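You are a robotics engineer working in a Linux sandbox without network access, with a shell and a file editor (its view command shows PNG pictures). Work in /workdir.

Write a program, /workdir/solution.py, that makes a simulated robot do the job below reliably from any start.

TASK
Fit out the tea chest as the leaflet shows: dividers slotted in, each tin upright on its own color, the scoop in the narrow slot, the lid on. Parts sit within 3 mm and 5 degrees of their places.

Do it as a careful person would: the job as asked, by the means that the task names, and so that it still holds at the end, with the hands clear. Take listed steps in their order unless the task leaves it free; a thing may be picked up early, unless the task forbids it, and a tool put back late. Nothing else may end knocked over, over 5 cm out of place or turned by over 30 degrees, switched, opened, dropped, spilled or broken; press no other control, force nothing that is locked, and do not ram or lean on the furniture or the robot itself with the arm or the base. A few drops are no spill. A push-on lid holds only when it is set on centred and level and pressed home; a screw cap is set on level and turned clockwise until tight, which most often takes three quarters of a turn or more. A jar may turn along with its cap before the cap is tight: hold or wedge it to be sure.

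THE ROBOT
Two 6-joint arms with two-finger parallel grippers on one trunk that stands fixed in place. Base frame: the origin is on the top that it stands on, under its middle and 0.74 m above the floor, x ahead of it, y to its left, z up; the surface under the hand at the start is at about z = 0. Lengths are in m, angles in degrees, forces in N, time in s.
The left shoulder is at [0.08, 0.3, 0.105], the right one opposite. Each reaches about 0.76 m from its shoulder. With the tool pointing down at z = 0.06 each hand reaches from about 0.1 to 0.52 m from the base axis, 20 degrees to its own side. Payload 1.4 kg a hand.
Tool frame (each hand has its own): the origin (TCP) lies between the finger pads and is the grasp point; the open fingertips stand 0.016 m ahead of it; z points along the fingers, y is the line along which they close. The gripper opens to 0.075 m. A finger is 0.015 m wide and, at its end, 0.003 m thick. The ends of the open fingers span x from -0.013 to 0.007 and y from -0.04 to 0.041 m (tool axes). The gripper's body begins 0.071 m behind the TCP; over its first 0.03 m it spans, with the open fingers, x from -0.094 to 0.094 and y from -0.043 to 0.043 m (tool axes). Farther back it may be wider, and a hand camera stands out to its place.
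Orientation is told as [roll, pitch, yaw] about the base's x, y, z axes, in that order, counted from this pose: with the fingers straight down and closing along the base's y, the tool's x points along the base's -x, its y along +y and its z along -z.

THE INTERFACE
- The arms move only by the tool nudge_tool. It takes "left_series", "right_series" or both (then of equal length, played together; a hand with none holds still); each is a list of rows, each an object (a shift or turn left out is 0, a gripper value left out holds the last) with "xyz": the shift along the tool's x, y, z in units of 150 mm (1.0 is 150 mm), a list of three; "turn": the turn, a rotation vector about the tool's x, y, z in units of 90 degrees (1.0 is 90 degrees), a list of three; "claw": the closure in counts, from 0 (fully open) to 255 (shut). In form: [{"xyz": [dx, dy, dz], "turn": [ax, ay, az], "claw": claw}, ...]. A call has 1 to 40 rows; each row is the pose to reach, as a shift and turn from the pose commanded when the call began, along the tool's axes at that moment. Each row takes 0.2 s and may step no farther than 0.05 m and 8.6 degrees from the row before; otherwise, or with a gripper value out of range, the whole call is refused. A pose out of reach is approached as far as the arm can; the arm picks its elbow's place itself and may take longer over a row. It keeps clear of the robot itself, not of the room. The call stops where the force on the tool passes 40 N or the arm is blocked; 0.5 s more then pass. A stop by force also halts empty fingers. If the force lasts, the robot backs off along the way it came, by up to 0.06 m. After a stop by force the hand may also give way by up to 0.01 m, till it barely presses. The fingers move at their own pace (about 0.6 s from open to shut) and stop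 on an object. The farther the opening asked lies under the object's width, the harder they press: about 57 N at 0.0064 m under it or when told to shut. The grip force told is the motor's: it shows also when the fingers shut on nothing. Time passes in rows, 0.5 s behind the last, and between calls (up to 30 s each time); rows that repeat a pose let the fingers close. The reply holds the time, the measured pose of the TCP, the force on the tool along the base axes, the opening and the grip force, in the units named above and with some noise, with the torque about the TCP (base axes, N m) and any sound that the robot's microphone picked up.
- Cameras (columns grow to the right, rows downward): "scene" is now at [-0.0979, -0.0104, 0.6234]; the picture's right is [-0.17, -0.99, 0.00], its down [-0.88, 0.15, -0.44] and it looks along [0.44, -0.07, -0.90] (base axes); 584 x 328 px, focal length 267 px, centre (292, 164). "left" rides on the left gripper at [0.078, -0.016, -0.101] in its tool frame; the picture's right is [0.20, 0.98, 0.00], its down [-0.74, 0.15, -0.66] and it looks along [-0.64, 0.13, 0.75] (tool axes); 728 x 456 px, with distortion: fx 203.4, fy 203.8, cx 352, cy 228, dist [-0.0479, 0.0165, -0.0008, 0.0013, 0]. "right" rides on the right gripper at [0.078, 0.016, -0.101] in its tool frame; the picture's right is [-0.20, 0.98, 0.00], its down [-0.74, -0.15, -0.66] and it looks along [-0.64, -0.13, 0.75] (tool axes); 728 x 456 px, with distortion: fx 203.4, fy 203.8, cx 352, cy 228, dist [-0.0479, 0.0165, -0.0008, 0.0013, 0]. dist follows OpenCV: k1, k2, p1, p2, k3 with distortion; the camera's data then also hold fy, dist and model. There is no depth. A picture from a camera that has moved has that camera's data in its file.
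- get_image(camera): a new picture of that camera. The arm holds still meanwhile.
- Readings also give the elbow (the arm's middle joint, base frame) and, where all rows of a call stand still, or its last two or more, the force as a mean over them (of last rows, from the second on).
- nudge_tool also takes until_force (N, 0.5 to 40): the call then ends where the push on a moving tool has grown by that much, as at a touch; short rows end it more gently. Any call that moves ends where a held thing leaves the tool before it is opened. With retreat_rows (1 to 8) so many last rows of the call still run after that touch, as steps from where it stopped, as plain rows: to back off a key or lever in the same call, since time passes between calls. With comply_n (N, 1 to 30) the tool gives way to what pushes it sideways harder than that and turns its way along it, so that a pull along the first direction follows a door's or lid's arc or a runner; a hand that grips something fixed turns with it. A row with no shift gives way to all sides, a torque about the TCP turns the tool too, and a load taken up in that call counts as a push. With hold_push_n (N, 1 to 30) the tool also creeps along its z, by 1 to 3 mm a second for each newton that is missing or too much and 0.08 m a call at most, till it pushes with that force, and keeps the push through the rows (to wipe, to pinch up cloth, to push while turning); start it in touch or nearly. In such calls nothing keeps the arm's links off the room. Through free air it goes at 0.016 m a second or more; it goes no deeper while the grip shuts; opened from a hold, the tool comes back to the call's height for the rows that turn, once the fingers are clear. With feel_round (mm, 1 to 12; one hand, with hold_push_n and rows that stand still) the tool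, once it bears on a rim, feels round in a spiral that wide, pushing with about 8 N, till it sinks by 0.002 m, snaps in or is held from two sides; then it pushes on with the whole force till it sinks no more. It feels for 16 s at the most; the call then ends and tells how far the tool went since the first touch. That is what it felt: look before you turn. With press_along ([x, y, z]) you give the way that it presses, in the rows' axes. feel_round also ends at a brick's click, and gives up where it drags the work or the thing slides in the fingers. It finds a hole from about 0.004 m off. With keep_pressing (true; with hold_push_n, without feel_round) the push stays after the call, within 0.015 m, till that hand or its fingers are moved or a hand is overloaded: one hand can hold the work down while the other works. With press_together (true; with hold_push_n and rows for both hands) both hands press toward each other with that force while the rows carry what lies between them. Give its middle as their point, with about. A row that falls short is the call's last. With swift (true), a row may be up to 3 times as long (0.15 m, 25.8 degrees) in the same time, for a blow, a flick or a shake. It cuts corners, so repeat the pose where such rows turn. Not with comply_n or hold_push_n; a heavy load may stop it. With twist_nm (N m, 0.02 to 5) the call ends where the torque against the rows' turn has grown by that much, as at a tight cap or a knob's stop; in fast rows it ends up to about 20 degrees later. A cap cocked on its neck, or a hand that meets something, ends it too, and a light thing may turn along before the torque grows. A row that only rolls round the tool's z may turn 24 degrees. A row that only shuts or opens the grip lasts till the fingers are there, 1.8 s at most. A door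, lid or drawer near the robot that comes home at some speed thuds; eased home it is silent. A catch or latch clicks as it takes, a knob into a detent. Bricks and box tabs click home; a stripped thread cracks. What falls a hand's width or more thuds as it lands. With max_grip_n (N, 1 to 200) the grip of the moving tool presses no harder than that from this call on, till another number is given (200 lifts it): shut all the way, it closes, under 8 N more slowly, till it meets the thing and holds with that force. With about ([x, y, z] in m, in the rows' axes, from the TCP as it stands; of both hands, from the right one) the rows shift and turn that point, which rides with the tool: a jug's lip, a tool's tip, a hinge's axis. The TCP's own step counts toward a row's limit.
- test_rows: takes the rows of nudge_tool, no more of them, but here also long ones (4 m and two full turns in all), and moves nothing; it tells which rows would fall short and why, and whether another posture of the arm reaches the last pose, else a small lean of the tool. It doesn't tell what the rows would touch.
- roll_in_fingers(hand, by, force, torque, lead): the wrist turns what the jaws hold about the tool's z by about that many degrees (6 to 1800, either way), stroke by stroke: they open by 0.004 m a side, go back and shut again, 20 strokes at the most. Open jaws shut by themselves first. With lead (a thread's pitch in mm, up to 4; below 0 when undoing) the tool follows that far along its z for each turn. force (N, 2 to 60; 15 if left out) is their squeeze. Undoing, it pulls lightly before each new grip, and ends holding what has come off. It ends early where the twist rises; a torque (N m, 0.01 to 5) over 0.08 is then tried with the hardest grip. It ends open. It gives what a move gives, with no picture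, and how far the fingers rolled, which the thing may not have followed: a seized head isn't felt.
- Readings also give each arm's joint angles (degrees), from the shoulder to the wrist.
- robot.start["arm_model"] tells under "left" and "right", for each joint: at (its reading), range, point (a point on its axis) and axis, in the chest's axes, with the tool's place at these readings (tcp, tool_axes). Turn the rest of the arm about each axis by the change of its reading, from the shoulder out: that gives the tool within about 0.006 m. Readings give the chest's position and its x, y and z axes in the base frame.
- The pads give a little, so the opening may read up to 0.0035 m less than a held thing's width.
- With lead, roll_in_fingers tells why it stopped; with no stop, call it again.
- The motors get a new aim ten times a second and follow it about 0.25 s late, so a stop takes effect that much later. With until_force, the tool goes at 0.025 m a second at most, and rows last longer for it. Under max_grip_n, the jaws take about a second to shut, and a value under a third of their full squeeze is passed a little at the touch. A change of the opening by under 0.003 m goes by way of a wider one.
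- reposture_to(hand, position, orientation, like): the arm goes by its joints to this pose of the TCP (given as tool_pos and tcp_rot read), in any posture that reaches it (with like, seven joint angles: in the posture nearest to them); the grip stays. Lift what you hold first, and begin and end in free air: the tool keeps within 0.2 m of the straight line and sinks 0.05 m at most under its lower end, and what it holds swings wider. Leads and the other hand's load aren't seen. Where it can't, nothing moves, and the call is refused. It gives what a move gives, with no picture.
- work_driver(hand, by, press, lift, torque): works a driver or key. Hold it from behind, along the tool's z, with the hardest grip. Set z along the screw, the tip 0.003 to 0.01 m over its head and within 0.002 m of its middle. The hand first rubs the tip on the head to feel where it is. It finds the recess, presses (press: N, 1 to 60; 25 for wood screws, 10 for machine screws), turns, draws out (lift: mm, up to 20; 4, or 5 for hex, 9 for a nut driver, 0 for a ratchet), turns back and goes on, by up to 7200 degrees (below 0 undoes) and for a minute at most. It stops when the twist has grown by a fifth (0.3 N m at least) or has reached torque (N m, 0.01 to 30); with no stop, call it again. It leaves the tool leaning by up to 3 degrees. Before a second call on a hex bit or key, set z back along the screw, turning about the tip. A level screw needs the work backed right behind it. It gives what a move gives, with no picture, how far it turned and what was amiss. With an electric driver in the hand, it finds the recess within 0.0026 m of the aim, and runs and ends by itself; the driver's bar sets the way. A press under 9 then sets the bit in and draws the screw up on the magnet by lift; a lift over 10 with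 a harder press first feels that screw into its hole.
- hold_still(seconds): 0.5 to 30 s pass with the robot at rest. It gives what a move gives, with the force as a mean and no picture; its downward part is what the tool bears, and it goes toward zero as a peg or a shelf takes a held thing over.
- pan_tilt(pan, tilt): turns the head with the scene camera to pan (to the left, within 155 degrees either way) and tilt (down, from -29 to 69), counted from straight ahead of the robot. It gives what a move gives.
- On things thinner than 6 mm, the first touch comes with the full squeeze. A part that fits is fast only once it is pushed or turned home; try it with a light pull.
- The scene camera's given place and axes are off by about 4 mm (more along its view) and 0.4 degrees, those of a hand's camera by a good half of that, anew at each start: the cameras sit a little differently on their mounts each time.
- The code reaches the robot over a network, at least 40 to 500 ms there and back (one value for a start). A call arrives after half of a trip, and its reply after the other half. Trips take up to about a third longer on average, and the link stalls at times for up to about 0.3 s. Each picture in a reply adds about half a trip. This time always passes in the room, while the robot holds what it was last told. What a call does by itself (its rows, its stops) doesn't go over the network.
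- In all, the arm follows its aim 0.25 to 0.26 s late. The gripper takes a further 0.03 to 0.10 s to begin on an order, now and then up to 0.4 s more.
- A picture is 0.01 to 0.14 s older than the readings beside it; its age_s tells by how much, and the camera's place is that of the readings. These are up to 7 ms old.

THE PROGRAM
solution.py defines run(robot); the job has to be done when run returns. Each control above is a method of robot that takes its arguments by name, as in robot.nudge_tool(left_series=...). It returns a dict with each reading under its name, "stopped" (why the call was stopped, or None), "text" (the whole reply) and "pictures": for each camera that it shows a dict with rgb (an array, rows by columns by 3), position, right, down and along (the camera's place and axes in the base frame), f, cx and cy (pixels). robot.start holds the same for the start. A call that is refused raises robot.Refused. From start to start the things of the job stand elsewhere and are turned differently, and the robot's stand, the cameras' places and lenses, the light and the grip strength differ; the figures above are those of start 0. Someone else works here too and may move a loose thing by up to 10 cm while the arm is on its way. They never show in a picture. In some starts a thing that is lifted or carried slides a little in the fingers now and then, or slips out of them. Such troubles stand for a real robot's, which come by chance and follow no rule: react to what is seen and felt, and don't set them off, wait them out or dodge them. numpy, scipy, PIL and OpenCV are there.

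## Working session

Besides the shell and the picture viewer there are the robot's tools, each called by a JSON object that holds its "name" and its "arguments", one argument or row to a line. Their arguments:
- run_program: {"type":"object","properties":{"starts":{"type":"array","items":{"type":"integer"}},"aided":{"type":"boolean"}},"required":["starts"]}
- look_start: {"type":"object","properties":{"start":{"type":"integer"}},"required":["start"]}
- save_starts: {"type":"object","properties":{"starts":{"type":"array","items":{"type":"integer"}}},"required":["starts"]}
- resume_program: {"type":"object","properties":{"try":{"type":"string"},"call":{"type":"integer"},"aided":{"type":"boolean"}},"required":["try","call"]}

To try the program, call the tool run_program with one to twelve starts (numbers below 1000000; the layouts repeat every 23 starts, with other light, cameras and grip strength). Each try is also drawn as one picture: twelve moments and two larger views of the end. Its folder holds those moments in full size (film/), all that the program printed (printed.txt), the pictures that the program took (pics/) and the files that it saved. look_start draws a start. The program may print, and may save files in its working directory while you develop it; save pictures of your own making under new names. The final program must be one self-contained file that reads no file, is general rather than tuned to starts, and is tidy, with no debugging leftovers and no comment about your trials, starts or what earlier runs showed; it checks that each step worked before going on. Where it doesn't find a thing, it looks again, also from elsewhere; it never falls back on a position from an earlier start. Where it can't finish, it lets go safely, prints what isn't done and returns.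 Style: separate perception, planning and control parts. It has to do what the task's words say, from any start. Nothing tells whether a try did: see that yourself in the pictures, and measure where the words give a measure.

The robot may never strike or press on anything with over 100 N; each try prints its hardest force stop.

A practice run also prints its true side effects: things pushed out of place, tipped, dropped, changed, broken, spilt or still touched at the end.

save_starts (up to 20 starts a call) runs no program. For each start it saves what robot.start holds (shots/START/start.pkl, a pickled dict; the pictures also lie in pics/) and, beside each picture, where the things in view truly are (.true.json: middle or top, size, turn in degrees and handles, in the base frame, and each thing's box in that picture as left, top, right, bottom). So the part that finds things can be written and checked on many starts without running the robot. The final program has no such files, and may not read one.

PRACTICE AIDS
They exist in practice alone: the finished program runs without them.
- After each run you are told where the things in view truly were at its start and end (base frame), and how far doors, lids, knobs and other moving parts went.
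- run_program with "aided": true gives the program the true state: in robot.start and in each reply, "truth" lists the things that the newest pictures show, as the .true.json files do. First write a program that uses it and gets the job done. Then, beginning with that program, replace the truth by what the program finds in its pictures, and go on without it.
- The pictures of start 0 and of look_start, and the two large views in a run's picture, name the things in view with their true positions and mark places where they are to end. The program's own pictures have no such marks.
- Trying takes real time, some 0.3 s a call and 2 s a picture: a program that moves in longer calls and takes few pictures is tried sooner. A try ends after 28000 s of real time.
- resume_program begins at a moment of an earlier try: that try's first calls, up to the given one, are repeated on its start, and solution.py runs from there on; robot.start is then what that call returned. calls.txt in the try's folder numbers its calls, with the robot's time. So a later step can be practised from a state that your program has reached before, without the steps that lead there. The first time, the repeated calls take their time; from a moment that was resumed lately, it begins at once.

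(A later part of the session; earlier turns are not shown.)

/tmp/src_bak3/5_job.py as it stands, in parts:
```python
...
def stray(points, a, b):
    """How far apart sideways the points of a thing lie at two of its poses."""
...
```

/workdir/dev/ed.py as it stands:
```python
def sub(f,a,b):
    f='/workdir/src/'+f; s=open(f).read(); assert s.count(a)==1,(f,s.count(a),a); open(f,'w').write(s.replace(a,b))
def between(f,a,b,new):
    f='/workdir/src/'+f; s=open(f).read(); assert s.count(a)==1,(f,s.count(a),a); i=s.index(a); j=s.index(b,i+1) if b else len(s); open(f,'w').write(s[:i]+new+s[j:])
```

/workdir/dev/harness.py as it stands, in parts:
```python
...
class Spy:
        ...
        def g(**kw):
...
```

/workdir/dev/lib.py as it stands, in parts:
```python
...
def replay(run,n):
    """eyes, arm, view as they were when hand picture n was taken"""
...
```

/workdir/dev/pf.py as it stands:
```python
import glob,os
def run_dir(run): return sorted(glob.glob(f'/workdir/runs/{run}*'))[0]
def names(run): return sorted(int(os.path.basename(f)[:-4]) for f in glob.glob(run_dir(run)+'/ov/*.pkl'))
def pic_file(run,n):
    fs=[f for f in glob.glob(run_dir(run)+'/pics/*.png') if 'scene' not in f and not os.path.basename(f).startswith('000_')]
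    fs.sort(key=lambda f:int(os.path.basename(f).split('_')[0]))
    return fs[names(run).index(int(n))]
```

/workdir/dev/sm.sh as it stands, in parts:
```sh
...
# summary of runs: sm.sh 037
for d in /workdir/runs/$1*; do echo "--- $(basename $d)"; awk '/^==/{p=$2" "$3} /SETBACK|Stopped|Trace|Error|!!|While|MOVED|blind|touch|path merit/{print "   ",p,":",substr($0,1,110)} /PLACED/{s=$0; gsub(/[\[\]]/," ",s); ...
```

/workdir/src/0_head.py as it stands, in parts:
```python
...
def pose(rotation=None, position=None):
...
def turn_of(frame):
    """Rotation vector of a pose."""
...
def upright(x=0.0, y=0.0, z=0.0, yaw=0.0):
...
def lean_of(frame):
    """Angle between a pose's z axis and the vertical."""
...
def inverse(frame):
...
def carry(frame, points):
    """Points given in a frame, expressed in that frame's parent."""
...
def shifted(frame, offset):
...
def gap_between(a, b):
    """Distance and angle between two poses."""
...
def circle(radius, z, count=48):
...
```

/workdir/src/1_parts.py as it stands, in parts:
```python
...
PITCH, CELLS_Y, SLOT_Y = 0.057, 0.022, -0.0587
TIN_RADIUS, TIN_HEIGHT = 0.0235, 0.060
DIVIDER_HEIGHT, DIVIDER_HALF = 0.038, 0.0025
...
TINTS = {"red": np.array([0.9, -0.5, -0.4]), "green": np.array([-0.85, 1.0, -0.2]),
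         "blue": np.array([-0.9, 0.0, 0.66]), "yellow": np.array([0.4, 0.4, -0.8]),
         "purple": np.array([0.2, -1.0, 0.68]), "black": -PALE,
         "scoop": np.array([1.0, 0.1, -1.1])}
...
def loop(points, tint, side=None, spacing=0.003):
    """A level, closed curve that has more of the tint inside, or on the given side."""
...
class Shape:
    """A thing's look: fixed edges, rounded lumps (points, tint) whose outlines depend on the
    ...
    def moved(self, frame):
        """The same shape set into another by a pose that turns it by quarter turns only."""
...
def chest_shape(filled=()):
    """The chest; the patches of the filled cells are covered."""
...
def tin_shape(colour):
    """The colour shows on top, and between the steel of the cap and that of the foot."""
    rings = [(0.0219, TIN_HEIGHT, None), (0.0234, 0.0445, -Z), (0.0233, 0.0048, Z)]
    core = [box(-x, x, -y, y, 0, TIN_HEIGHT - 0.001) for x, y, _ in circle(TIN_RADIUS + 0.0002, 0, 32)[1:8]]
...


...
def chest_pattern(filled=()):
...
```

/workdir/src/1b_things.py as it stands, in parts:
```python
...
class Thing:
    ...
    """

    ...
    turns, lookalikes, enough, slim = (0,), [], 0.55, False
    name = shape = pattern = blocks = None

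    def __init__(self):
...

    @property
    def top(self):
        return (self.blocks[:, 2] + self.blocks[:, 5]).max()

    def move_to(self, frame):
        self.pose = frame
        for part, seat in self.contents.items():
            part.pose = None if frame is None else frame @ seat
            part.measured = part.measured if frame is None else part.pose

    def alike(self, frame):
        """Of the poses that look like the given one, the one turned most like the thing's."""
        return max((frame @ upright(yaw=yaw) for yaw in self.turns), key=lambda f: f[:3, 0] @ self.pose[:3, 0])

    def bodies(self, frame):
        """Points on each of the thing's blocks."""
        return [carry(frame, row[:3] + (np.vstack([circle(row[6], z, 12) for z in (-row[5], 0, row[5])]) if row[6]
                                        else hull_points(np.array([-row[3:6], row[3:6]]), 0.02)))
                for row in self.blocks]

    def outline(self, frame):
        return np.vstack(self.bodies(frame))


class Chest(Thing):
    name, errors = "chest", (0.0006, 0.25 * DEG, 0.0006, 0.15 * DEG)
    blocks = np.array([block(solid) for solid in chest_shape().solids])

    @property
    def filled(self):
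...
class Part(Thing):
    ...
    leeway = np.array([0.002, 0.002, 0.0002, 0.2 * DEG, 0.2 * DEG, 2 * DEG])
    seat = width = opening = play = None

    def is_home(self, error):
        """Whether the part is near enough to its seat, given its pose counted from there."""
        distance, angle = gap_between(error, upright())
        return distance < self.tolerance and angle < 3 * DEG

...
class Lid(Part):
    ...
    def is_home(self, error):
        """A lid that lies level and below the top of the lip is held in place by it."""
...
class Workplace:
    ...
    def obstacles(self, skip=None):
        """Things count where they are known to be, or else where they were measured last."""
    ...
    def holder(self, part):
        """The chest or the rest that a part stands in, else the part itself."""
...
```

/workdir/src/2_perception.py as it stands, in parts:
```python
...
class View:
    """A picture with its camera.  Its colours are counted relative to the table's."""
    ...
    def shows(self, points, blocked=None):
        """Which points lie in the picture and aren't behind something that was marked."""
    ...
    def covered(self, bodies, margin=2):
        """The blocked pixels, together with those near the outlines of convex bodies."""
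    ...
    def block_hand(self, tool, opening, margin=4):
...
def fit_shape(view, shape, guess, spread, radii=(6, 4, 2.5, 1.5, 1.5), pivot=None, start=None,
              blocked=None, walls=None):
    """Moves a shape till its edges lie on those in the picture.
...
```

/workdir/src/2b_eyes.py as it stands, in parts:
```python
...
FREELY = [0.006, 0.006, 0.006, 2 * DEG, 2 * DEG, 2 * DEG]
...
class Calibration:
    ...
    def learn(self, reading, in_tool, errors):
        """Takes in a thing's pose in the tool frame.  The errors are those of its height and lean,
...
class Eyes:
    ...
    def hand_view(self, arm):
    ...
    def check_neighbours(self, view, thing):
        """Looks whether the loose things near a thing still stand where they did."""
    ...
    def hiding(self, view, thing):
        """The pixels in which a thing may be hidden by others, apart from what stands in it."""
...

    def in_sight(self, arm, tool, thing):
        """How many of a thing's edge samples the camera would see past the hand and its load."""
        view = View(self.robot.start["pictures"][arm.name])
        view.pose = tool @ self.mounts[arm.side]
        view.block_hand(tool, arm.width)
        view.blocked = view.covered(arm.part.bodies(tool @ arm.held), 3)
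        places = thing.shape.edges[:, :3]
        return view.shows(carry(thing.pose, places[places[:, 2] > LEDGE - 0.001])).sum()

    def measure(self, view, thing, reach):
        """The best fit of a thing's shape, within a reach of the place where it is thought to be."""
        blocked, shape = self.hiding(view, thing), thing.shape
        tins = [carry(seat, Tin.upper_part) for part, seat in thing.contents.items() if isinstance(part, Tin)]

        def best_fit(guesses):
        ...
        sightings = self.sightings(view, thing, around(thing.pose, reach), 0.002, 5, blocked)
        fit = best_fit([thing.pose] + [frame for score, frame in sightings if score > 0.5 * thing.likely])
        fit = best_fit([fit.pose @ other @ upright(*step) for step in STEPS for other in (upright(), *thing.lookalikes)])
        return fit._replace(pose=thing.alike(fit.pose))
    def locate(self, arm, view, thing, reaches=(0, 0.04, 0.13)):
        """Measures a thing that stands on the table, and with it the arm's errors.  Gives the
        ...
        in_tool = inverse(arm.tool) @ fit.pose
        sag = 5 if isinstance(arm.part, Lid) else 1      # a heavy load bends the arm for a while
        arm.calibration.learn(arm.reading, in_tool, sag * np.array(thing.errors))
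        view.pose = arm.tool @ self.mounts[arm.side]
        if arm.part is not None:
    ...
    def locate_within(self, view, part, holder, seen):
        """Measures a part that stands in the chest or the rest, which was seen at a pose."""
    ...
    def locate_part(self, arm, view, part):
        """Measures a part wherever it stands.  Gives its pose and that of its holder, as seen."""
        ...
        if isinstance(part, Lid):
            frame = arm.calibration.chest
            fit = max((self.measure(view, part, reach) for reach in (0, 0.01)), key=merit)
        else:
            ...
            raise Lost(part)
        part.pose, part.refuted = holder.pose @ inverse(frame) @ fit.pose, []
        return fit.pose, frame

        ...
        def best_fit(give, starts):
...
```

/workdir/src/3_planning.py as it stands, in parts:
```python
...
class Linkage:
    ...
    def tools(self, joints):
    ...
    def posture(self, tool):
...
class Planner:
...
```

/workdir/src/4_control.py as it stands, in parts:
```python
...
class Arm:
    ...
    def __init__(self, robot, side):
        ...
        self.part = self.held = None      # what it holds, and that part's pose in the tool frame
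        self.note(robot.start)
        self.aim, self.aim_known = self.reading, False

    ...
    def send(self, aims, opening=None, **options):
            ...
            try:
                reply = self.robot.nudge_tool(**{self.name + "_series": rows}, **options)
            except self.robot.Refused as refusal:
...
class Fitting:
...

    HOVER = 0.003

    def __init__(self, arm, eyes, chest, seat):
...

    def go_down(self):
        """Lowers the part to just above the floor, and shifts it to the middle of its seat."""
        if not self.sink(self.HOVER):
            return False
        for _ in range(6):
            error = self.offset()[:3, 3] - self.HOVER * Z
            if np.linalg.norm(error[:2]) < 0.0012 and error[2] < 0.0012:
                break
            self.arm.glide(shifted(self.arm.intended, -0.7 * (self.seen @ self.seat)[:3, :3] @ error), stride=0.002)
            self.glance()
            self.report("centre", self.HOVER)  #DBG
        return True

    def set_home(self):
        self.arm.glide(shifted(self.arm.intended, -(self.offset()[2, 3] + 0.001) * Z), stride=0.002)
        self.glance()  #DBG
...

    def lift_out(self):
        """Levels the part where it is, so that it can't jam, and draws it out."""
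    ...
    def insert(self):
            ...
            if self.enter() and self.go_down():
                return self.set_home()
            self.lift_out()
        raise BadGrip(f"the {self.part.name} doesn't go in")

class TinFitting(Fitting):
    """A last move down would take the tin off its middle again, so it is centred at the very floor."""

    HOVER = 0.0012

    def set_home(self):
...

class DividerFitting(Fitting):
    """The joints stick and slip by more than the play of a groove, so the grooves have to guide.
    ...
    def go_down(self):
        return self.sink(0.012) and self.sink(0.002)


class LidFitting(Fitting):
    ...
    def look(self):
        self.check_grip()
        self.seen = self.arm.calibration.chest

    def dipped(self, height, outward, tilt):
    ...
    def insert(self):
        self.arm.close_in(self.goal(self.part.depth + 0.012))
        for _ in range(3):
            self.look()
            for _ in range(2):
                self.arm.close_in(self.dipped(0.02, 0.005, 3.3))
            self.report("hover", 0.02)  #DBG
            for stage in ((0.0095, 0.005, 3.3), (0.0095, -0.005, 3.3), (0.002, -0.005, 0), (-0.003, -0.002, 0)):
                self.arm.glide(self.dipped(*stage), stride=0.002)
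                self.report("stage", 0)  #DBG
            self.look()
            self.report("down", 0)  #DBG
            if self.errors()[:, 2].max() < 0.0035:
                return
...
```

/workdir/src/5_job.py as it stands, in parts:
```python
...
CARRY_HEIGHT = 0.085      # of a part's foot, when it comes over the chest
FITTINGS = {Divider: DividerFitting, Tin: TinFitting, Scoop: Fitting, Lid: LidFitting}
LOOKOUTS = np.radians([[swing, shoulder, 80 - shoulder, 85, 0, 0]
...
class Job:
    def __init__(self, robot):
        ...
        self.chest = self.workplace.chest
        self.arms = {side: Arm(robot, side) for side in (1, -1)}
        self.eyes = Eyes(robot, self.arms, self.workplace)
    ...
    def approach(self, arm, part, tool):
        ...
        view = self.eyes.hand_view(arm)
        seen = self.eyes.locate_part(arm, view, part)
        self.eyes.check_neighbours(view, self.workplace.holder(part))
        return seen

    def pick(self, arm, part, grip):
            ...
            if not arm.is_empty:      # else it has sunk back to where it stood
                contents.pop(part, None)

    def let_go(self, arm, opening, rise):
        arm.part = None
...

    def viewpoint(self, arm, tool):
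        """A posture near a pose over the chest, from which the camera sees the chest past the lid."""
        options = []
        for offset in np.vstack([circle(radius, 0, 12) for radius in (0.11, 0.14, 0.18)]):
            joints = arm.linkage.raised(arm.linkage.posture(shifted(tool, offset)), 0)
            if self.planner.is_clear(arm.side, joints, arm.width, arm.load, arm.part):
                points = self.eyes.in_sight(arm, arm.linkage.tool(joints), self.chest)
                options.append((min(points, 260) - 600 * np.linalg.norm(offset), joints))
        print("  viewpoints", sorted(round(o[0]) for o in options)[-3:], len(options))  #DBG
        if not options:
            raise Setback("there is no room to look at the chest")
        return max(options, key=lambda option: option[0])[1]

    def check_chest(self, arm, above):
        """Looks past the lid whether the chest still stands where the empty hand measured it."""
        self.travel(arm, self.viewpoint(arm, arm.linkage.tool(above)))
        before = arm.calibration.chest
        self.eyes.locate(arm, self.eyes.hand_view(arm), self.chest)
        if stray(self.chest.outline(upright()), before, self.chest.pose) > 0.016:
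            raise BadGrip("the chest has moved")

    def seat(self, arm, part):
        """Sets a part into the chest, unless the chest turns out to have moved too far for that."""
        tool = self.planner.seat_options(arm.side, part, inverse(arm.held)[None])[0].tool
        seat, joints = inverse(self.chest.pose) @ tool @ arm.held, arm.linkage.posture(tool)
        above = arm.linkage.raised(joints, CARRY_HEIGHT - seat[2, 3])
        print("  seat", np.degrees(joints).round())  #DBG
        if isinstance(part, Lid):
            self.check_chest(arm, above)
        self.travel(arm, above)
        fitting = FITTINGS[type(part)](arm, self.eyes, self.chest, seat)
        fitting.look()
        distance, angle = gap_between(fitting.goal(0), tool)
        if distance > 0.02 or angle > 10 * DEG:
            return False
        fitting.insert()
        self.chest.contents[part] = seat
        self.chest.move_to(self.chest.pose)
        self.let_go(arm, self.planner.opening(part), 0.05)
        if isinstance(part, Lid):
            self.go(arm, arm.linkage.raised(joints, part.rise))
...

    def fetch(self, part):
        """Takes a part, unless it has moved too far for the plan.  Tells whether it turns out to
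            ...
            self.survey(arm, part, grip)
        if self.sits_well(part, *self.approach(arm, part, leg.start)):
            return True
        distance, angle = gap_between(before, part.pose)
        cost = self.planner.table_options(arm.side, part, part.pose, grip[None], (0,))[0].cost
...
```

```bash
cd /workdir/dev; cat > e1.py <<'E'
from ed import *
# measured offsets of parts in their holders
sub('1b_things.py','''            part.pose = None if frame is None else frame @ seat
''','''            part.pose = None if frame is None else frame @ seat @ part.offset
''')
sub('1b_things.py','''    seat = width = opening = play = None
''','''    seat = width = opening = play = None
    offset = upright()      # from its seat in the chest or the rest, as measured last
''')
sub('1b_things.py','''    name = shape = pattern = blocks = None
''','''    name = shape = pattern = blocks = landmarks = None
''')
sub('1b_things.py','''    @property
    def filled(self):
        return [part.colour for part in self.contents if isinstance(part, Tin)]

    @property
    def shape(self):
        return sum((part.shape.moved(seat) for part, seat in self.contents.items() if isinstance(part, Divider)),
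                   chest_shape(self.filled))

    @property
    def walls(self):
        """The boxes that hide what goes into it."""
        tins = [part.shape.moved(part.seat).solids for part in self.contents if isinstance(part, Tin)]
        return np.vstack([self.shape.solids, *tins])

    @property
    def pattern(self):
        return chest_pattern(self.filled)

    @property
    def sure(self):
        return 1.2 - 0.03 * len(self.filled)
''','''    @property
    def tins(self):
        return [part for part in self.contents if isinstance(part, Tin)]

    @property
    def shape(self):
        return sum((part.shape.moved(seat) for part, seat in self.contents.items() if isinstance(part, Divider)),
                   chest_shape([tin.colour for tin in self.tins]))

    @property
    def landmarks(self):
        """The tops of its tins, which can be picked out from much farther off than its own edges."""
        tops = [loop(carry(self.contents[tin] @ tin.offset, circle(TIN_TOP, TIN_HEIGHT)), TINTS[tin.colour])
                for tin in self.tins]
        return Shape(tops) if len(tops) > 1 else None

    @property
    def walls(self):
        """The boxes that hide what goes into it."""
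        return np.vstack([self.shape.solids] + [tin.shape.moved(tin.seat).solids for tin in self.tins])

    @property
    def pattern(self):
        return chest_pattern([tin.colour for tin in self.tins])

    @property
    def sure(self):
        return 1.2 - 0.03 * len(self.tins)
''')
sub('1_parts.py','TIN_RADIUS, TIN_HEIGHT = 0.0235, 0.060','TIN_RADIUS, TIN_TOP, TIN_HEIGHT = 0.0235, 0.0219, 0.060      # the top\'s radius is that of its colour')
sub('1_parts.py','rings = [(0.0219, TIN_HEIGHT, None)','rings = [(TIN_TOP, TIN_HEIGHT, None)')
sub('2b_eyes.py','''        fit = best_fit([thing.pose] + [frame for score, frame in sightings if score > 0.5 * thing.likely])
''','''        guesses = [thing.pose] + [frame for score, frame in sightings if score > 0.5 * thing.likely]
        if thing.landmarks:
            guesses += [self.by_landmarks(view, thing, guess).pose for guess in guesses]
        fit = best_fit(guesses)
''')
between('2b_eyes.py','    def in_sight(self, arm, tool, thing):','    def measure(self','''    def in_sight(self, arm, tool, thing):
        """How much of a thing's landmarks the camera would see past the hand and its load."""
        view = View(self.robot.start["pictures"][arm.name])
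        view.pose = tool @ self.mounts[arm.side]
        view.block_hand(tool, arm.width)
        view.blocked = view.covered(arm.part.bodies(tool @ arm.held), 3)
        return view.shows(carry(thing.pose, thing.landmarks.edges[:, :3])).mean()

    def by_landmarks(self, view, thing, guess):
        return fit_shape(view, thing.landmarks, guess, FREELY, (16, 10, 6, 4, 2.5, 1.5),
                         blocked=self.hiding(view, thing))

''')
sub('2b_eyes.py','''        part.pose, part.refuted = holder.pose @ inverse(frame) @ fit.pose, []
''','''        part.offset, part.refuted = inverse(frame @ holder.contents[part]) @ fit.pose, []
        holder.move_to(holder.pose)
''')
sub('2b_eyes.py','''            frame = arm.calibration.chest
''','''            frame = holder.pose if arm.survey is None else arm.surveyed_chest
''')
sub('2b_eyes.py','''        sag = 5 if isinstance(arm.part, Lid) else 1      # a heavy load bends the arm for a while
        arm.calibration.learn(arm.reading, in_tool, sag * np.array(thing.errors))
''','''        arm.calibration.learn(arm.reading, in_tool, thing.errors)
''')
sub('2b_eyes.py','''    @property
    def chest(self):
        return upright(*self.state[6:8], 0, self.state[8])

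''','')
sub('4_control.py','''        self.note(robot.start)
''','''        self.survey = None      # readings, and the chest's pose in the tool frame at them
        self.note(robot.start)
''')
sub('4_control.py','''    @property
    def load(self):''','''    @property
    def surveyed_chest(self):
        """Near the posture of the survey, this is exact with respect to the hand."""
        reading, in_tool = self.survey
        return self.linkage.tool(reading + self.calibration.offsets) @ in_tool

    @property
    def load(self):''')
between('4_control.py','    def go_down(self):\n        """Lowers','    def lift_out(self):','''    def go_down(self):
        """Lowers the part to just above the floor, and shifts it to the middle of its seat.  It is let
        go there, as a last move down would take it off the middle again."""
        if not self.sink(self.HOVER):
            return False
        for _ in range(8):
            error = self.offset()[:3, 3] - self.HOVER * Z
            if np.linalg.norm(error[:2]) < 0.0012 and error[2] < 0.0012:
                break
            self.arm.glide(shifted(self.arm.intended, -0.7 * (self.seen @ self.seat)[:3, :3] @ error), stride=0.002)
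            self.glance()
            self.report("centre", self.HOVER)  #DBG
        return True

''')
sub('4_control.py','    HOVER = 0.003\n','    HOVER = 0.0012\n')
sub('4_control.py','''                return self.set_home()
''','''                return
''')
between('4_control.py','class TinFitting(Fitting):','class DividerFitting','')
sub('4_control.py','''        return self.sink(0.012) and self.sink(0.002)
''','''        if not (self.sink(0.012) and self.sink(0.002)):
            return False
        self.arm.glide(shifted(self.arm.intended, -(self.offset()[2, 3] + 0.001) * Z), stride=0.002)
        return True
''')
sub('4_control.py','        self.seen = self.arm.calibration.chest\n','        self.seen = self.arm.surveyed_chest\n')
between('4_control.py','''        self.arm.close_in(self.goal(self.part.depth + 0.012))
        for _ in range(3):''',None,'''        self.arm.close_in(self.goal(self.part.depth + 0.012))
        self.look()
        for _ in range(2):
            self.arm.close_in(self.dipped(0.02, 0.005, 3.3))
        self.look()
        self.report("hover", 0.02)  #DBG
        if self.offset()[2, 3] > 0.026:
            raise BadGrip("the lid doesn't go over the tins")
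        for stage in ((0.0095, 0.005, 3.3), (0.0095, -0.005, 3.3), (0.002, -0.005, 0), (-0.003, -0.002, 0)):
            self.arm.glide(self.dipped(*stage), stride=0.002)
            self.report("stage", 0)  #DBG
''')
sub('5_job.py','Tin: TinFitting,','Tin: Fitting,')
sub('5_job.py','''                contents.pop(part, None)
''','''                contents.pop(part, None)
                part.offset = upright()
''')
between('5_job.py','    def viewpoint(self, arm, tool):','    def fetch(self','''    def viewpoint(self, arm, tool):
        """A posture near a pose over the chest, from which the camera sees the tins past the lid."""
        options = []
        for offset in np.vstack([circle(radius, 0, 12) for radius in (0.11, 0.14, 0.18)]):
            joints = arm.linkage.raised(arm.linkage.posture(shifted(tool, offset)), 0)
            if self.planner.is_clear(arm.side, joints, arm.width, arm.load, arm.part):
                share = self.eyes.in_sight(arm, arm.linkage.tool(joints), self.chest)
                options.append((min(share, 0.6) - 2 * np.linalg.norm(offset), joints))
        print("  viewpoints", sorted(round(o[0], 2) for o in options)[-3:], len(options))  #DBG
        if not options:
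            raise BadGrip("there is no room to look at the chest")
        return max(options, key=lambda option: option[0])[1]

    def check_chest(self, arm, above):
        """Looks past the lid whether the chest still stands where the empty hand measured it."""
        if arm.survey is None or self.chest.pose is not self.surveyed:
            raise BadGrip("the chest has to be measured anew")
        self.travel(arm, self.viewpoint(arm, arm.linkage.tool(above)))
        fit = self.eyes.by_landmarks(self.eyes.hand_view(arm), self.chest, self.chest.pose)
        tops = self.chest.landmarks.edges[:, :3]
        print("  check", round(fit.support, 2), fit.points, round(stray(tops, fit.pose, self.chest.pose), 4))  #DBG
        if fit.support < 0.3 or stray(tops, fit.pose, self.chest.pose) > 0.02:
            raise BadGrip("the chest has moved")

    def seat(self, arm, part):
        """Sets a part into the chest, unless the chest turns out to have moved too far for that."""
        tool = self.planner.seat_options(arm.side, part, inverse(arm.held)[None])[0].tool
        seat, joints = inverse(self.chest.pose) @ tool @ arm.held, arm.linkage.posture(tool)
        above = arm.linkage.raised(joints, CARRY_HEIGHT - seat[2, 3])
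        print("  seat", np.degrees(joints).round())  #DBG
        if isinstance(part, Lid):
            self.check_chest(arm, above)
        self.travel(arm, above)
        fitting = FITTINGS[type(part)](arm, self.eyes, self.chest, seat)
        fitting.look()
        distance, angle = gap_between(fitting.goal(0), tool)
        if (distance > 0.02 or angle > 10 * DEG) and not isinstance(part, Lid):
            return False
        fitting.insert()
        self.chest.contents[part] = seat
        self.chest.move_to(self.chest.pose)
        self.let_go(arm, self.planner.opening(part), 0.05)
        if isinstance(part, Lid):
            self.go(arm, arm.survey[0] + arm.calibration.offsets)
            self.surveyed = None
        view = self.eyes.hand_view(arm)
        seen, chest = self.eyes.locate_part(arm, view, part)
        for other in self.chest.contents if not isinstance(part, Lid) else ():  #DBG
            self.eyes.locate_within(view, other, self.chest, chest) if isinstance(other, Tin) and other is not part else None  #DBG
        return self.sits_well(part)

    def sits_well(self, part):
        print("  PLACED", (part.offset[:3, 3] * 1000).round(2), np.degrees(turn_of(part.offset)).round(2)) if part in self.chest.contents else None  #DBG
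        return part in self.chest.contents and part.is_home()

    def survey(self, arm, lid, grip):
        """Lets the empty hand measure the chest from where it will set the lid on."""
        cost, tool = self.planner.seat_options(arm.side, lid, grip[None])[0]
        self.arms[-arm.side].survey = arm.survey = None
        if np.isfinite(cost):
            self.travel(arm, arm.linkage.raised(arm.linkage.posture(tool), lid.rise), lid.opening)
            seen = self.eyes.locate(arm, self.eyes.hand_view(arm), self.chest)
            arm.survey, self.surveyed = (arm.reading, inverse(arm.tool) @ seen), self.chest.pose

''')
sub('5_job.py','''        if self.sits_well(part, *self.approach(arm, part, leg.start)):
''','''        self.approach(arm, part, leg.start)
        if self.sits_well(part):
''')
sub('5_job.py','''        seen = self.eyes.locate_part(arm, view, part)
        self.eyes.check_neighbours(view, self.workplace.holder(part))
        return seen
''','''        self.eyes.locate_part(arm, view, part)
        self.eyes.check_neighbours(view, self.workplace.holder(part))
''')
sub('5_job.py','''        self.arms = {side: Arm''','''        self.surveyed = None      # the chest's pose at the survey that the lid may be set on by
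        self.arms = {side: Arm''')
sub('1b_things.py','''    def is_home(self, error):
        """Whether the part is near enough to its seat, given its pose counted from there."""
        distance, angle = gap_between(error, upright())
''','''    def is_home(self):
        distance, angle = gap_between(self.offset, upright())
''')
sub('1b_things.py','''    def is_home(self, error):
        """A lid that lies level and below the top of the lip is held in place by it."""
        return error[2, 3] < 0.0025 and lean_of(error) < 1.3 * DEG and np.hypot(*error[:2, 3]) < 0.005
''','''    def is_home(self):
        """A lid that lies level and below the top of the lip is held in place by it."""
        x, y, z = self.offset[:3, 3]
        return z < 0.0025 and lean_of(self.offset) < 1.3 * DEG and np.hypot(x, y) < 0.007
''')
E
python e1.py; cat > t39.py <<'E'
from lib import *
import re
for run in sys.argv[1:]:
    d=run_dir(run); L=open(d+'/trace.txt').read(); L=L[L.index('== lid'):].split('\n'); seen=set()
    for l in L:
        m=re.match(r'\s+\[(\d+)\] chest r0 ',l)
        if not m or len(seen)>=4: continue
        n=int(m.group(1)); seen.add(n); eyes,arm,v=replay(run,n); ch=eyes.workplace.chest
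        if arm.part is not None:
            arm.part.pose=arm.tool@arm.held
            f=eyes.by_landmarks(v,ch,ch.pose); tops=ch.landmarks.edges[:,:3]
            neg=[eyes.by_landmarks(v,ch,ch.pose@upright(x,y)) for x,y in ((.057,0),(0,.057),(-.057,0),(0,-.057),(.03,0),(0,-.03))]
            print(run,n,'check',round(f.support,2),f.points,round(stray(tops,f.pose,ch.pose),4),'neg',[round(float(g.support),2) for g in neg])
        else:
            p=ch.pose
            try: s=eyes.locate(arm,v,ch); f=eyes.measure(v,ch,0); e=inverse(p)@s; print(run,n,'survey',round(f.support,2),f.points,(e[:3,3]*1000).round(1),np.degrees(turn_of(e)).round(1))
            except Lost: print(run,n,'lost')
E
python t39.py 036_start69 036_start74 036_start75 037_start{76,77,78,79,80,81,82,83}
```

```text
036_start69 293 survey 0.74 501 [ 0.2 -0.6 -0.1] [ 0.  -0.1  0.3]
036_start69 303 check 0.82 67 0.0035 neg [0.11, 0.56, 0.03, 0.43, 0.14, 0.1]
036_start74 276 survey 0.76 502 [-1.9 -3.9  1.6] [-0.1 -0.1  0.1]
036_start74 286 check 0.86 45 0.0027 neg [0.02, 0.0, 0.29, 0.13, 0.1, 0.22]
036_start75 301 survey 0.78 378 [ 0.2 -0.5 -0.5] [-0.3 -0.2  0. ]
036_start75 311 check 0.81 78 0.003 neg [0.27, 0.26, 0.0, 0.02, 0.08, 0.14]
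037_start76 261 survey 0.79 287 [-3.5 -4.9  1.5] [-0.2 -0.2 -3. ]
037_start76 271 check 0.86 110 0.0134 neg [0.0, 0.32, 0.16, 0.18, 0.23, 0.52]
037_start76 309 survey 0.82 315 [1.  2.4 3. ] [-0.2 -0.2  0.8]
037_start76 319 check 0.92 36 0.005 neg [0.05, 0.0, 0.05, 0.49, 0.17, 0.02]
037_start77 457 survey 0.73 518 [-0.6 -1.3  2.9] [-0.  -0.1 -0.1]
037_start77 467 check 0.97 89 0.0048 neg [0.08, 0.24, 0.0, 0.28, 0.97, 0.19]
037_start78 328 survey 0.79 278 [ 2.6 12.1  1.9] [-0.6  0.3  0.1]
037_start78 339 survey 0.79 274 [-1.5  5.2  1.6] [-0.4  0.2 -0.3]
037_start78 350 survey 0.78 263 [-1.   5.1  1.6] [-0.4  0.2 -0.3]
037_start78 361 survey 0.78 270 [-2.1  7.4  1.8] [-0.5  0.3 -0.4]
037_start79 258 survey 0.78 457 [ 2.8 -6.7  0.9] [ 0.2 -0.1 -0.7]
037_start79 268 check 0.88 125 0.0075 neg [0.17, 0.33, 0.1, 0.29, 0.15, 0.28]
037_start79 272 check 0.86 91 0.0083 neg [0.2, 0.27, 0.0, 0.07, 0.07, 0.19]
037_start80 267 survey 0.78 468 [7.2 0.6 1.2] [ 0.2  0.3 -1.1]
037_start80 277 check 0.71 38 0.002 neg [0.25, 0.0, 0.25, 0.3, 0.17, 0.09]
037_start81 271 survey 0.87 373 [ 14.7 -11.2  -0.3] [-0.3  0.   2.2]
037_start81 281 check 0.79 99 0.003 neg [0.19, 0.27, 0.03, 0.0, 0.08, 0.24]
037_start81 292 check 0.8 91 0.0042 neg [0.2, 0.27, 0.03, 0.0, 0.23, 0.16]
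037_start81 303 check 0.82 93 0.0037 neg [0.2, 0.27, 0.01, 0.0, 0.23, 0.17]
037_start82 348 survey 0.76 432 [ 0.1  0.9 -0.5] [ 0.2 -0.1  0. ]
037_start82 358 check 0.87 102 0.0034 neg [0.13, 0.37, 0.18, 0.16, 0.03, 0.11]
037_start83 279 survey 0.83 353 [0.2 1.3 0.4] [ 0.1 -0.2 -0.1]
037_start83 289 check 0.69 18 0.004 neg [0.2, 0.0, 0.1, 0.09, 0.0, 0.08]
```

```bash
cd /workdir/dev; cat > e1.py <<'E'
from ed import *
between('5_job.py','        if arm.survey is None or self.chest.pose is not self.surveyed:','    def seat(self','''        tops = self.chest.landmarks.edges[:, :3]
        if arm.survey is None or stray(tops, arm.surveyed_chest, self.chest.pose) > 0.014:
            raise BadGrip("the chest has to be measured anew")
        self.travel(arm, self.viewpoint(arm, arm.linkage.tool(above)))
        fit = self.eyes.by_landmarks(self.eyes.hand_view(arm), self.chest, self.chest.pose)
        print("  check", round(fit.support, 2), fit.points, round(stray(tops, fit.pose, self.chest.pose), 4))  #DBG
        if fit.support < 0.55 or stray(tops, fit.pose, self.chest.pose) > 0.02:
            raise BadGrip("the chest has moved")

''')
sub('5_job.py','''        if (distance > 0.02 or angle > 10 * DEG) and not isinstance(part, Lid):''','''        if distance > 0.02 or angle > 10 * DEG:''')
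sub('5_job.py','''            self.surveyed = None
        view''','''        view''')
sub('5_job.py','''        return self.sits_well(part)

''','''        arm.survey = None
        return self.sits_well(part)

''')
sub('5_job.py','''            arm.survey, self.surveyed = (arm.reading, inverse(arm.tool) @ seen), self.chest.pose
''','''            arm.survey = arm.reading, inverse(arm.tool) @ seen
''')
sub('5_job.py','''        self.surveyed = None      # the chest's pose at the survey that the lid may be set on by
''','')
E
python e1.py; cd ..; sed -n '/== first short/,/== second/p' runs/037_start76/trace.txt | head -14 | cut -c1-150; grep -B12 -A8 '!! 586' runs/037_start76/trace.txt | cut -c1-200;  grep -B5 -A8 '!! 202' runs/037_start78/trace.txt | cut -c1-300; cd dev; python t36.py 037_start76 "tea chest lid" 578 592 | sed 's/array//; s/nudge_tool//' | cut -c1-170
```

```text
== first short divider
  plan first short divider 1  1.6
    [040] divider rest r0 sup 0.45 n 176 d [0.7 1.7 0.8] [ 1.3 -2.6  1.2]
    [040] divider rest r0.04 sup 0.49 n 301 d [-15.2   3.1   1.6] [-0.4 -0.7 -1.5]
    [040] divider rest r0.13 sup 0.49 n 301 d [-15.2   3.1   1.6] [-0.4 -0.7 -1.5]
  SETBACK the divider rest isn't where it was
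  find 046 {'div': np.float64(1.65)}
  plan first short divider 1  1.45
    [053] divider rest r0 sup 0.35 n 162 d [-0.3  1.   1.9] [ 0.8  0.3 -1.1]
    [053] divider rest r0.04 sup 0.90 n 380 d [-14.1 -39.5   2.6] [  0.8  -1.3 178.7]
    [053] first short divider within sup 0.95 n 114 [-0.02  0.15  0.03] [ 0.4  0.  -0. ]
  plan first short divider 1  1.62
    [055] divider rest r0 sup 0.87 n 408 d [-0.5  0.7  2.1] [-0.5 -0.5  0.1]
    [055] first short divider within sup 0.90 n 158 [ 0.   -0.03  0.07] [ 0. -0.  0.]
  seat [62. 33. 63. 60. -0. -2.]
  viewpoints [94, 152, 158] 14
    [570] chest r0 sup 0.76 n 110 d [-16.4  -7.4 -10. ] [ 0.1  1.9 -0.1]
  SETBACK the chest has moved
    [572] held 0.97 n 229 | 0.97 n 229 [ 0. -0. -0.] [0.  0.1 0. ] | 0.97 n 229 [ 0. -0. -0.] [0.  0.1 0. ]
  plan lid -1  3.51
    [578] chest r0 sup 0.23 n 79 d [-3.1  4.9 -0.9] [1.8 3.8 0.5]
    [578] chest r0.04 sup 0.89 n 316 d [14.8  7.6  2.4] [-0.6  0.1  0.5]
    [580] lid r0 sup 1.00 n 251 d [-6.4  2.9  1.1] [-0.   0.7 -0. ]
    [582] lid r0 sup 0.99 n 271 d [ 1.7 -1.1  0.8] [0.2 0.8 0. ]
    [585] lid r0 sup 1.00 n 236 d [ 1.8 -1.1  0.3] [ 0.1  0.6 -0. ]
  width 0.0228 held vs plan [-3.3 -0.2  1.5] [0.1 0.4 0.1] [  0.  11. 100.  45.   0.  -0.]
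  !! 586 stopped in row 8 (right hand): the held thing left the tool; the commanded pose is now the measured one
  SETBACK the right arm was stopped: stopped in row 8 (right hand): the held thing left the tool; the commanded pose is now the measured one
  plan lid -1  3.4
    [590] chest r0 sup 0.83 n 324 d [-1.4 -1.3  4.1] [-0.5  0.4  0.1]
    [592] lid r0 sup 1.00 n 252 d [-4.6  3.   1.1] [ 0.2  0.9 -0.3]
    [594] lid r0 sup 0.99 n 274 d [ 1.9 -2.   0.5] [ 0.3  0.9 -0.2]
    [597] lid r0 sup 0.99 n 235 d [ 1.7 -0.9 -0.2] [ 0.2  0.7 -0. ]
  width 0.0228 held vs plan [-3.  -0.2  0.9] [0.1 0.6 0.1] [  0.  11. 100.  45.   0.   0.]
  plan lid -1  2.57
    [201] green tin within sup 0.72 n 28 [0.93 0.76 0.01] [-0.  0.  0.]
  PLACED [ 0.82  0.55 -0.2 ] [ 0.12  0.13 -0.  ]
== black tin
  plan black tin 1 relay 8.29
  path merit -0.0122 0.16 30
  !! 202 left hand out of reach, approached as far as the arm can: row 13 (row 13: the arm can't take that pose from this posture; short by 0.014 m and 4.0 degrees)
  SETBACK the left arm was stopped: out of reach
  plan black tin 1 relay 8.29
  path merit -0.0123 0.16 30
    [206] black tin r0 sup 0.24 n 22 d [0.6 3.5 2.5] [ 1.2 -1.1  0. ]
    [206] black tin r0.04 sup 0.94 n 88 d [21.4  3.1  4.3] [ 0.3 -0.8 -0. ]
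    [208] black tin r0 sup 0.92 n 86 d [0.4 0.5 3. ] [ 0.5 -0.8 -0. ]
    [211] black tin r0 sup 0.82 n 52 d [-0.7 -0.4  2.4] [ 0.3 -0.8 -0. ]
  width 0.0454 held vs plan [-2.6  0.  -1.2] [-0.7  0.1  0.5] [27. 50. 59. 27. 20. 19.]
578 get_image [0.426, -0.299, 0.032] -151.0 [0.0, 0.064] {'tilt': 0} (([433.4, 130.5,  32. ]), -64.0) ([0.273, 0.127, 0.023], -87.0)
579  [0.426, -0.299, 0.032] -151.0 [0.0, 0.064] {'tilt': 0} (([433.4, 130.5,  32. ]), -64.0) ([0.273, 0.127, 0.023], -87.0)
580 get_image [0.426, -0.299, 0.032] -151.0 [0.0, 0.064] {'tilt': 0} (([433.4, 130.5,  32. ]), -64.0) ([0.273, 0.127, 0.023], -87.0)
581  [0.426, -0.299, 0.032] -151.0 [0.0, 0.064] {'tilt': 0} (([433.4, 130.5,  32. ]), -64.0) ([0.273, 0.127, 0.023], -87.0)
582 get_image [0.426, -0.299, 0.032] -151.0 [0.0, 0.064] {'tilt': 0} (([433.4, 130.5,  32. ]), -64.0) ([0.273, 0.127, 0.023], -87.0)
583  [0.426, -0.299, 0.032] -151.0 [0.0, 0.064] {'tilt': 0} (([433.4, 130.5,  32. ]), -64.0) ([0.273, 0.127, 0.023], -87.0)
584  [0.426, -0.299, 0.032] -151.0 [0.0, 0.064] {'tilt': 0} (([433.4, 130.5,  32. ]), -64.0) ([0.273, 0.127, 0.023], -87.0)
585 get_image [0.426, -0.299, 0.032] -151.0 [0.0, 0.064] {'tilt': 0} (([433.4, 130.5,  32. ]), -64.0) ([0.273, 0.127, 0.023], -87.0)
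586  [0.427, -0.298, 0.032] -151.0 [0.0, 0.064] {'tilt': 0} (([432.5, 131.5,  32. ]), -64.0) ([0.273, 0.127, 0.023], -87.0)
587  [0.427, -0.298, 0.032] -151.0 [0.0, 0.064] {'tilt': 0} (([432.5, 131.5,  32. ]), -64.0) ([0.273, 0.127, 0.023], -87.0)
588  [0.427, -0.298, 0.032] -151.0 [0.0, 0.064] {'tilt': 0} (([432.5, 131.5,  32. ]), -64.0) ([0.273, 0.127, 0.023], -87.0)
589  [0.427, -0.298, 0.032] -151.0 [0.0, 0.064] {'tilt': 0} (([432.5, 131.5,  32. ]), -64.0) ([0.273, 0.127, 0.023], -87.0)
590 get_image [0.427, -0.298, 0.032] -151.0 [0.0, 0.064] {'tilt': 0} (([432.5, 131.5,  32. ]), -64.0) ([0.273, 0.127, 0.023], -87.0)
591  [0.427, -0.298, 0.032] -151.0 [0.0, 0.064] {'tilt': 0} (([432.5, 131.5,  32. ]), -64.0) ([0.273, 0.127, 0.023], -87.0)
592 get_image [0.427, -0.298, 0.032] -151.0 [0.0, 0.064] {'tilt': 0} (([432.5, 131.5,  32. ]), -64.0) ([0.273, 0.127, 0.023], -87.0)
```

```bash
cd /workdir/dev; cat > t40.py <<'E'
from lib import *
import lib
run='037_start78'
eyes,arm,v=replay(run,201); w=eyes.workplace
P=Planner(w,{s:a.linkage for s,a in eyes.arms.items()},lambda p:True)
goal=np.radians([27,50,59,27,20,19]); goal=arm.linkage.raised(goal,0.045)
print(np.degrees(arm.joints),np.degrees(goal))
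p=P.path(1,arm.joints,goal,0.068)
T=arm.linkage.tools(p); r=clearances(arm.linkage,p,0.068,w.obstacles())
for j,t,a,b in list(zip(p,T,*r))[::3]: print(np.degrees(j).round(),t[:3,3],round(a,3),round(b,3))
print([l.pose[:2,3] for l in w.leaflets])
L=load(run_dir(run)); 
for n,name,kw,r in L:
    if n==202: print(r['text'][:900]); print(len(kw['left_series']))
E
python t40.py;  python ov.py 037_start76 40,53 2 0.5
```

```text
[-20.932 -20.31  122.677  77.146  -0.096 -46.271] [27.    49.964 48.83  37.206 20.    19.   ]
[-21. -20. 123.  77.  -0. -46.] [0.188 0.224 0.117] 0.034 0.065
[-21. -24. 118.  78.  -0. -46.] [0.198 0.22  0.145] 0.057 0.065
[-21. -29. 113.  79.  -0. -46.] [0.204 0.217 0.18 ] 0.093 0.065
[-21. -34. 108.  80.  -0. -46.] [0.204 0.218 0.216] 0.1 0.065
[-21. -38. 103.  81.  -0. -46.] [0.197 0.22  0.251] 0.1 0.065
[-20. -42.  99.  81.   0. -45.] [0.19  0.225 0.285] 0.1 0.065
[-17. -45.  95.  78.   2. -41.] [0.192 0.232 0.32 ] 0.1 0.065
[-14. -47.  91.  75.   3. -36.] [0.189 0.24  0.354] 0.1 0.065
[-11. -50.  88.  72.   4. -32.] [0.18  0.248 0.388] 0.1 0.065
[ -7. -49.  84.  69.   6. -28.] [0.186 0.254 0.418] 0.1 0.065
[ -4. -43.  80.  66.   7. -23.] [0.215 0.259 0.438] 0.1 0.065
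[ -1. -38.  76.  63.   8. -19.] [0.245 0.267 0.456] 0.1 0.065
[  2. -32.  72.  60.  10. -14.] [0.275 0.278 0.473] 0.1 0.065
[  6. -27.  68.  57.  11. -10.] [0.304 0.292 0.487] 0.1 0.065
[  9. -22.  65.  54.  12.  -6.] [0.334 0.309 0.499] 0.1 0.065
[ 12. -17.  61.  51.  14.  -2.] [0.362 0.329 0.509] 0.1 0.065
[ 15. -12.  58.  48.  15.   2.] [0.389 0.351 0.515] 0.1 0.065
[16. -7. 56. 47. 15.  4.] [0.418 0.368 0.504] 0.1 0.065
[17. -2. 55. 46. 16.  6.] [0.446 0.384 0.488] 0.1 0.065
[18.  2. 53. 45. 16.  7.] [0.472 0.4   0.47 ] 0.1 0.065
[19.  7. 52. 44. 17.  9.] [0.496 0.417 0.45 ] 0.1 0.065
[20. 11. 51. 43. 17. 10.] [0.519 0.435 0.429] 0.1 0.065
[22. 16. 50. 42. 18. 12.] [0.54  0.452 0.405] 0.1 0.065
[23. 20. 48. 41. 18. 13.] [0.559 0.47  0.38 ] 0.1 0.065
[24. 24. 47. 40. 19. 14.] [0.576 0.487 0.354] 0.068 0.065
[25. 29. 46. 39. 19. 16.] [0.591 0.504 0.327] 0.042 0.061
[26. 33. 45. 38. 19. 17.] [0.604 0.522 0.298] 0.032 0.042
[27. 37. 44. 37. 20. 19.] [0.615 0.538 0.268] 0.026 0.038
[27. 40. 44. 36. 20. 19.] [0.62  0.545 0.234] 0.029 0.041
[27. 43. 45. 37. 20. 19.] [0.623 0.547 0.198] 0.028 0.039
[27. 45. 46. 37. 20. 19.] [0.623 0.547 0.163] 0.03 0.041
[27. 48. 48. 37. 20. 19.] [0.621 0.546 0.127] 0.031 0.042
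[27. 50. 49. 37. 20. 19.] [0.618 0.544 0.097] 0.021 0.043
[array([0.43 , 0.235]), array([ 0.5  , -0.765]), array([0.54 , 1.005])]
time_s: 457.5
left_tool_pos: [0.1829, 0.2412, 0.3683]
left_tcp_rot: [-45.0, -50.3, 36.4]
left_contact_force: [0.3, 0.1, 0.9]
left_torque: [0.06, 0.12, -0.06]
left_width: 0.0683
left_grip_force: 0.1
left_joint angles: [21.3, -47.3, 0.0, 87.2, 77.0, 94.7, 32.8]
left_elbow: [-0.1021, 0.3629, 0.2839]
left hand out of reach, approached as far as the arm can: row 13 (row 13: the arm can't take that pose from this posture; short by 0.014 m and 4.0 degrees)
right_tool_pos: [-0.2084, -0.6449, 0.2264]
right_tcp_rot: [-0.1, -30.2, -128.3]
right_contact_force: [-0.6, -0.3, 0.1]
right_torque: [-0.01, 0.0, 0.02]
right_width: 0.075
right_grip_force: 0.0
right_joint angles: [-127.8, 23.9, 0.0, 54.1, 71.8, 90.3, 0.4]
right_elbow: [-0.0181, -0.3999, 0.3459]
left joints allow a turn about the tool's z of: [0.0, 0.0]
chest position: [0.0001, -0.0001, 0.1048]
chest axes: [[1.0, 0.0, 0.0], [0.0, 1.0, 0.0], [0
40
```

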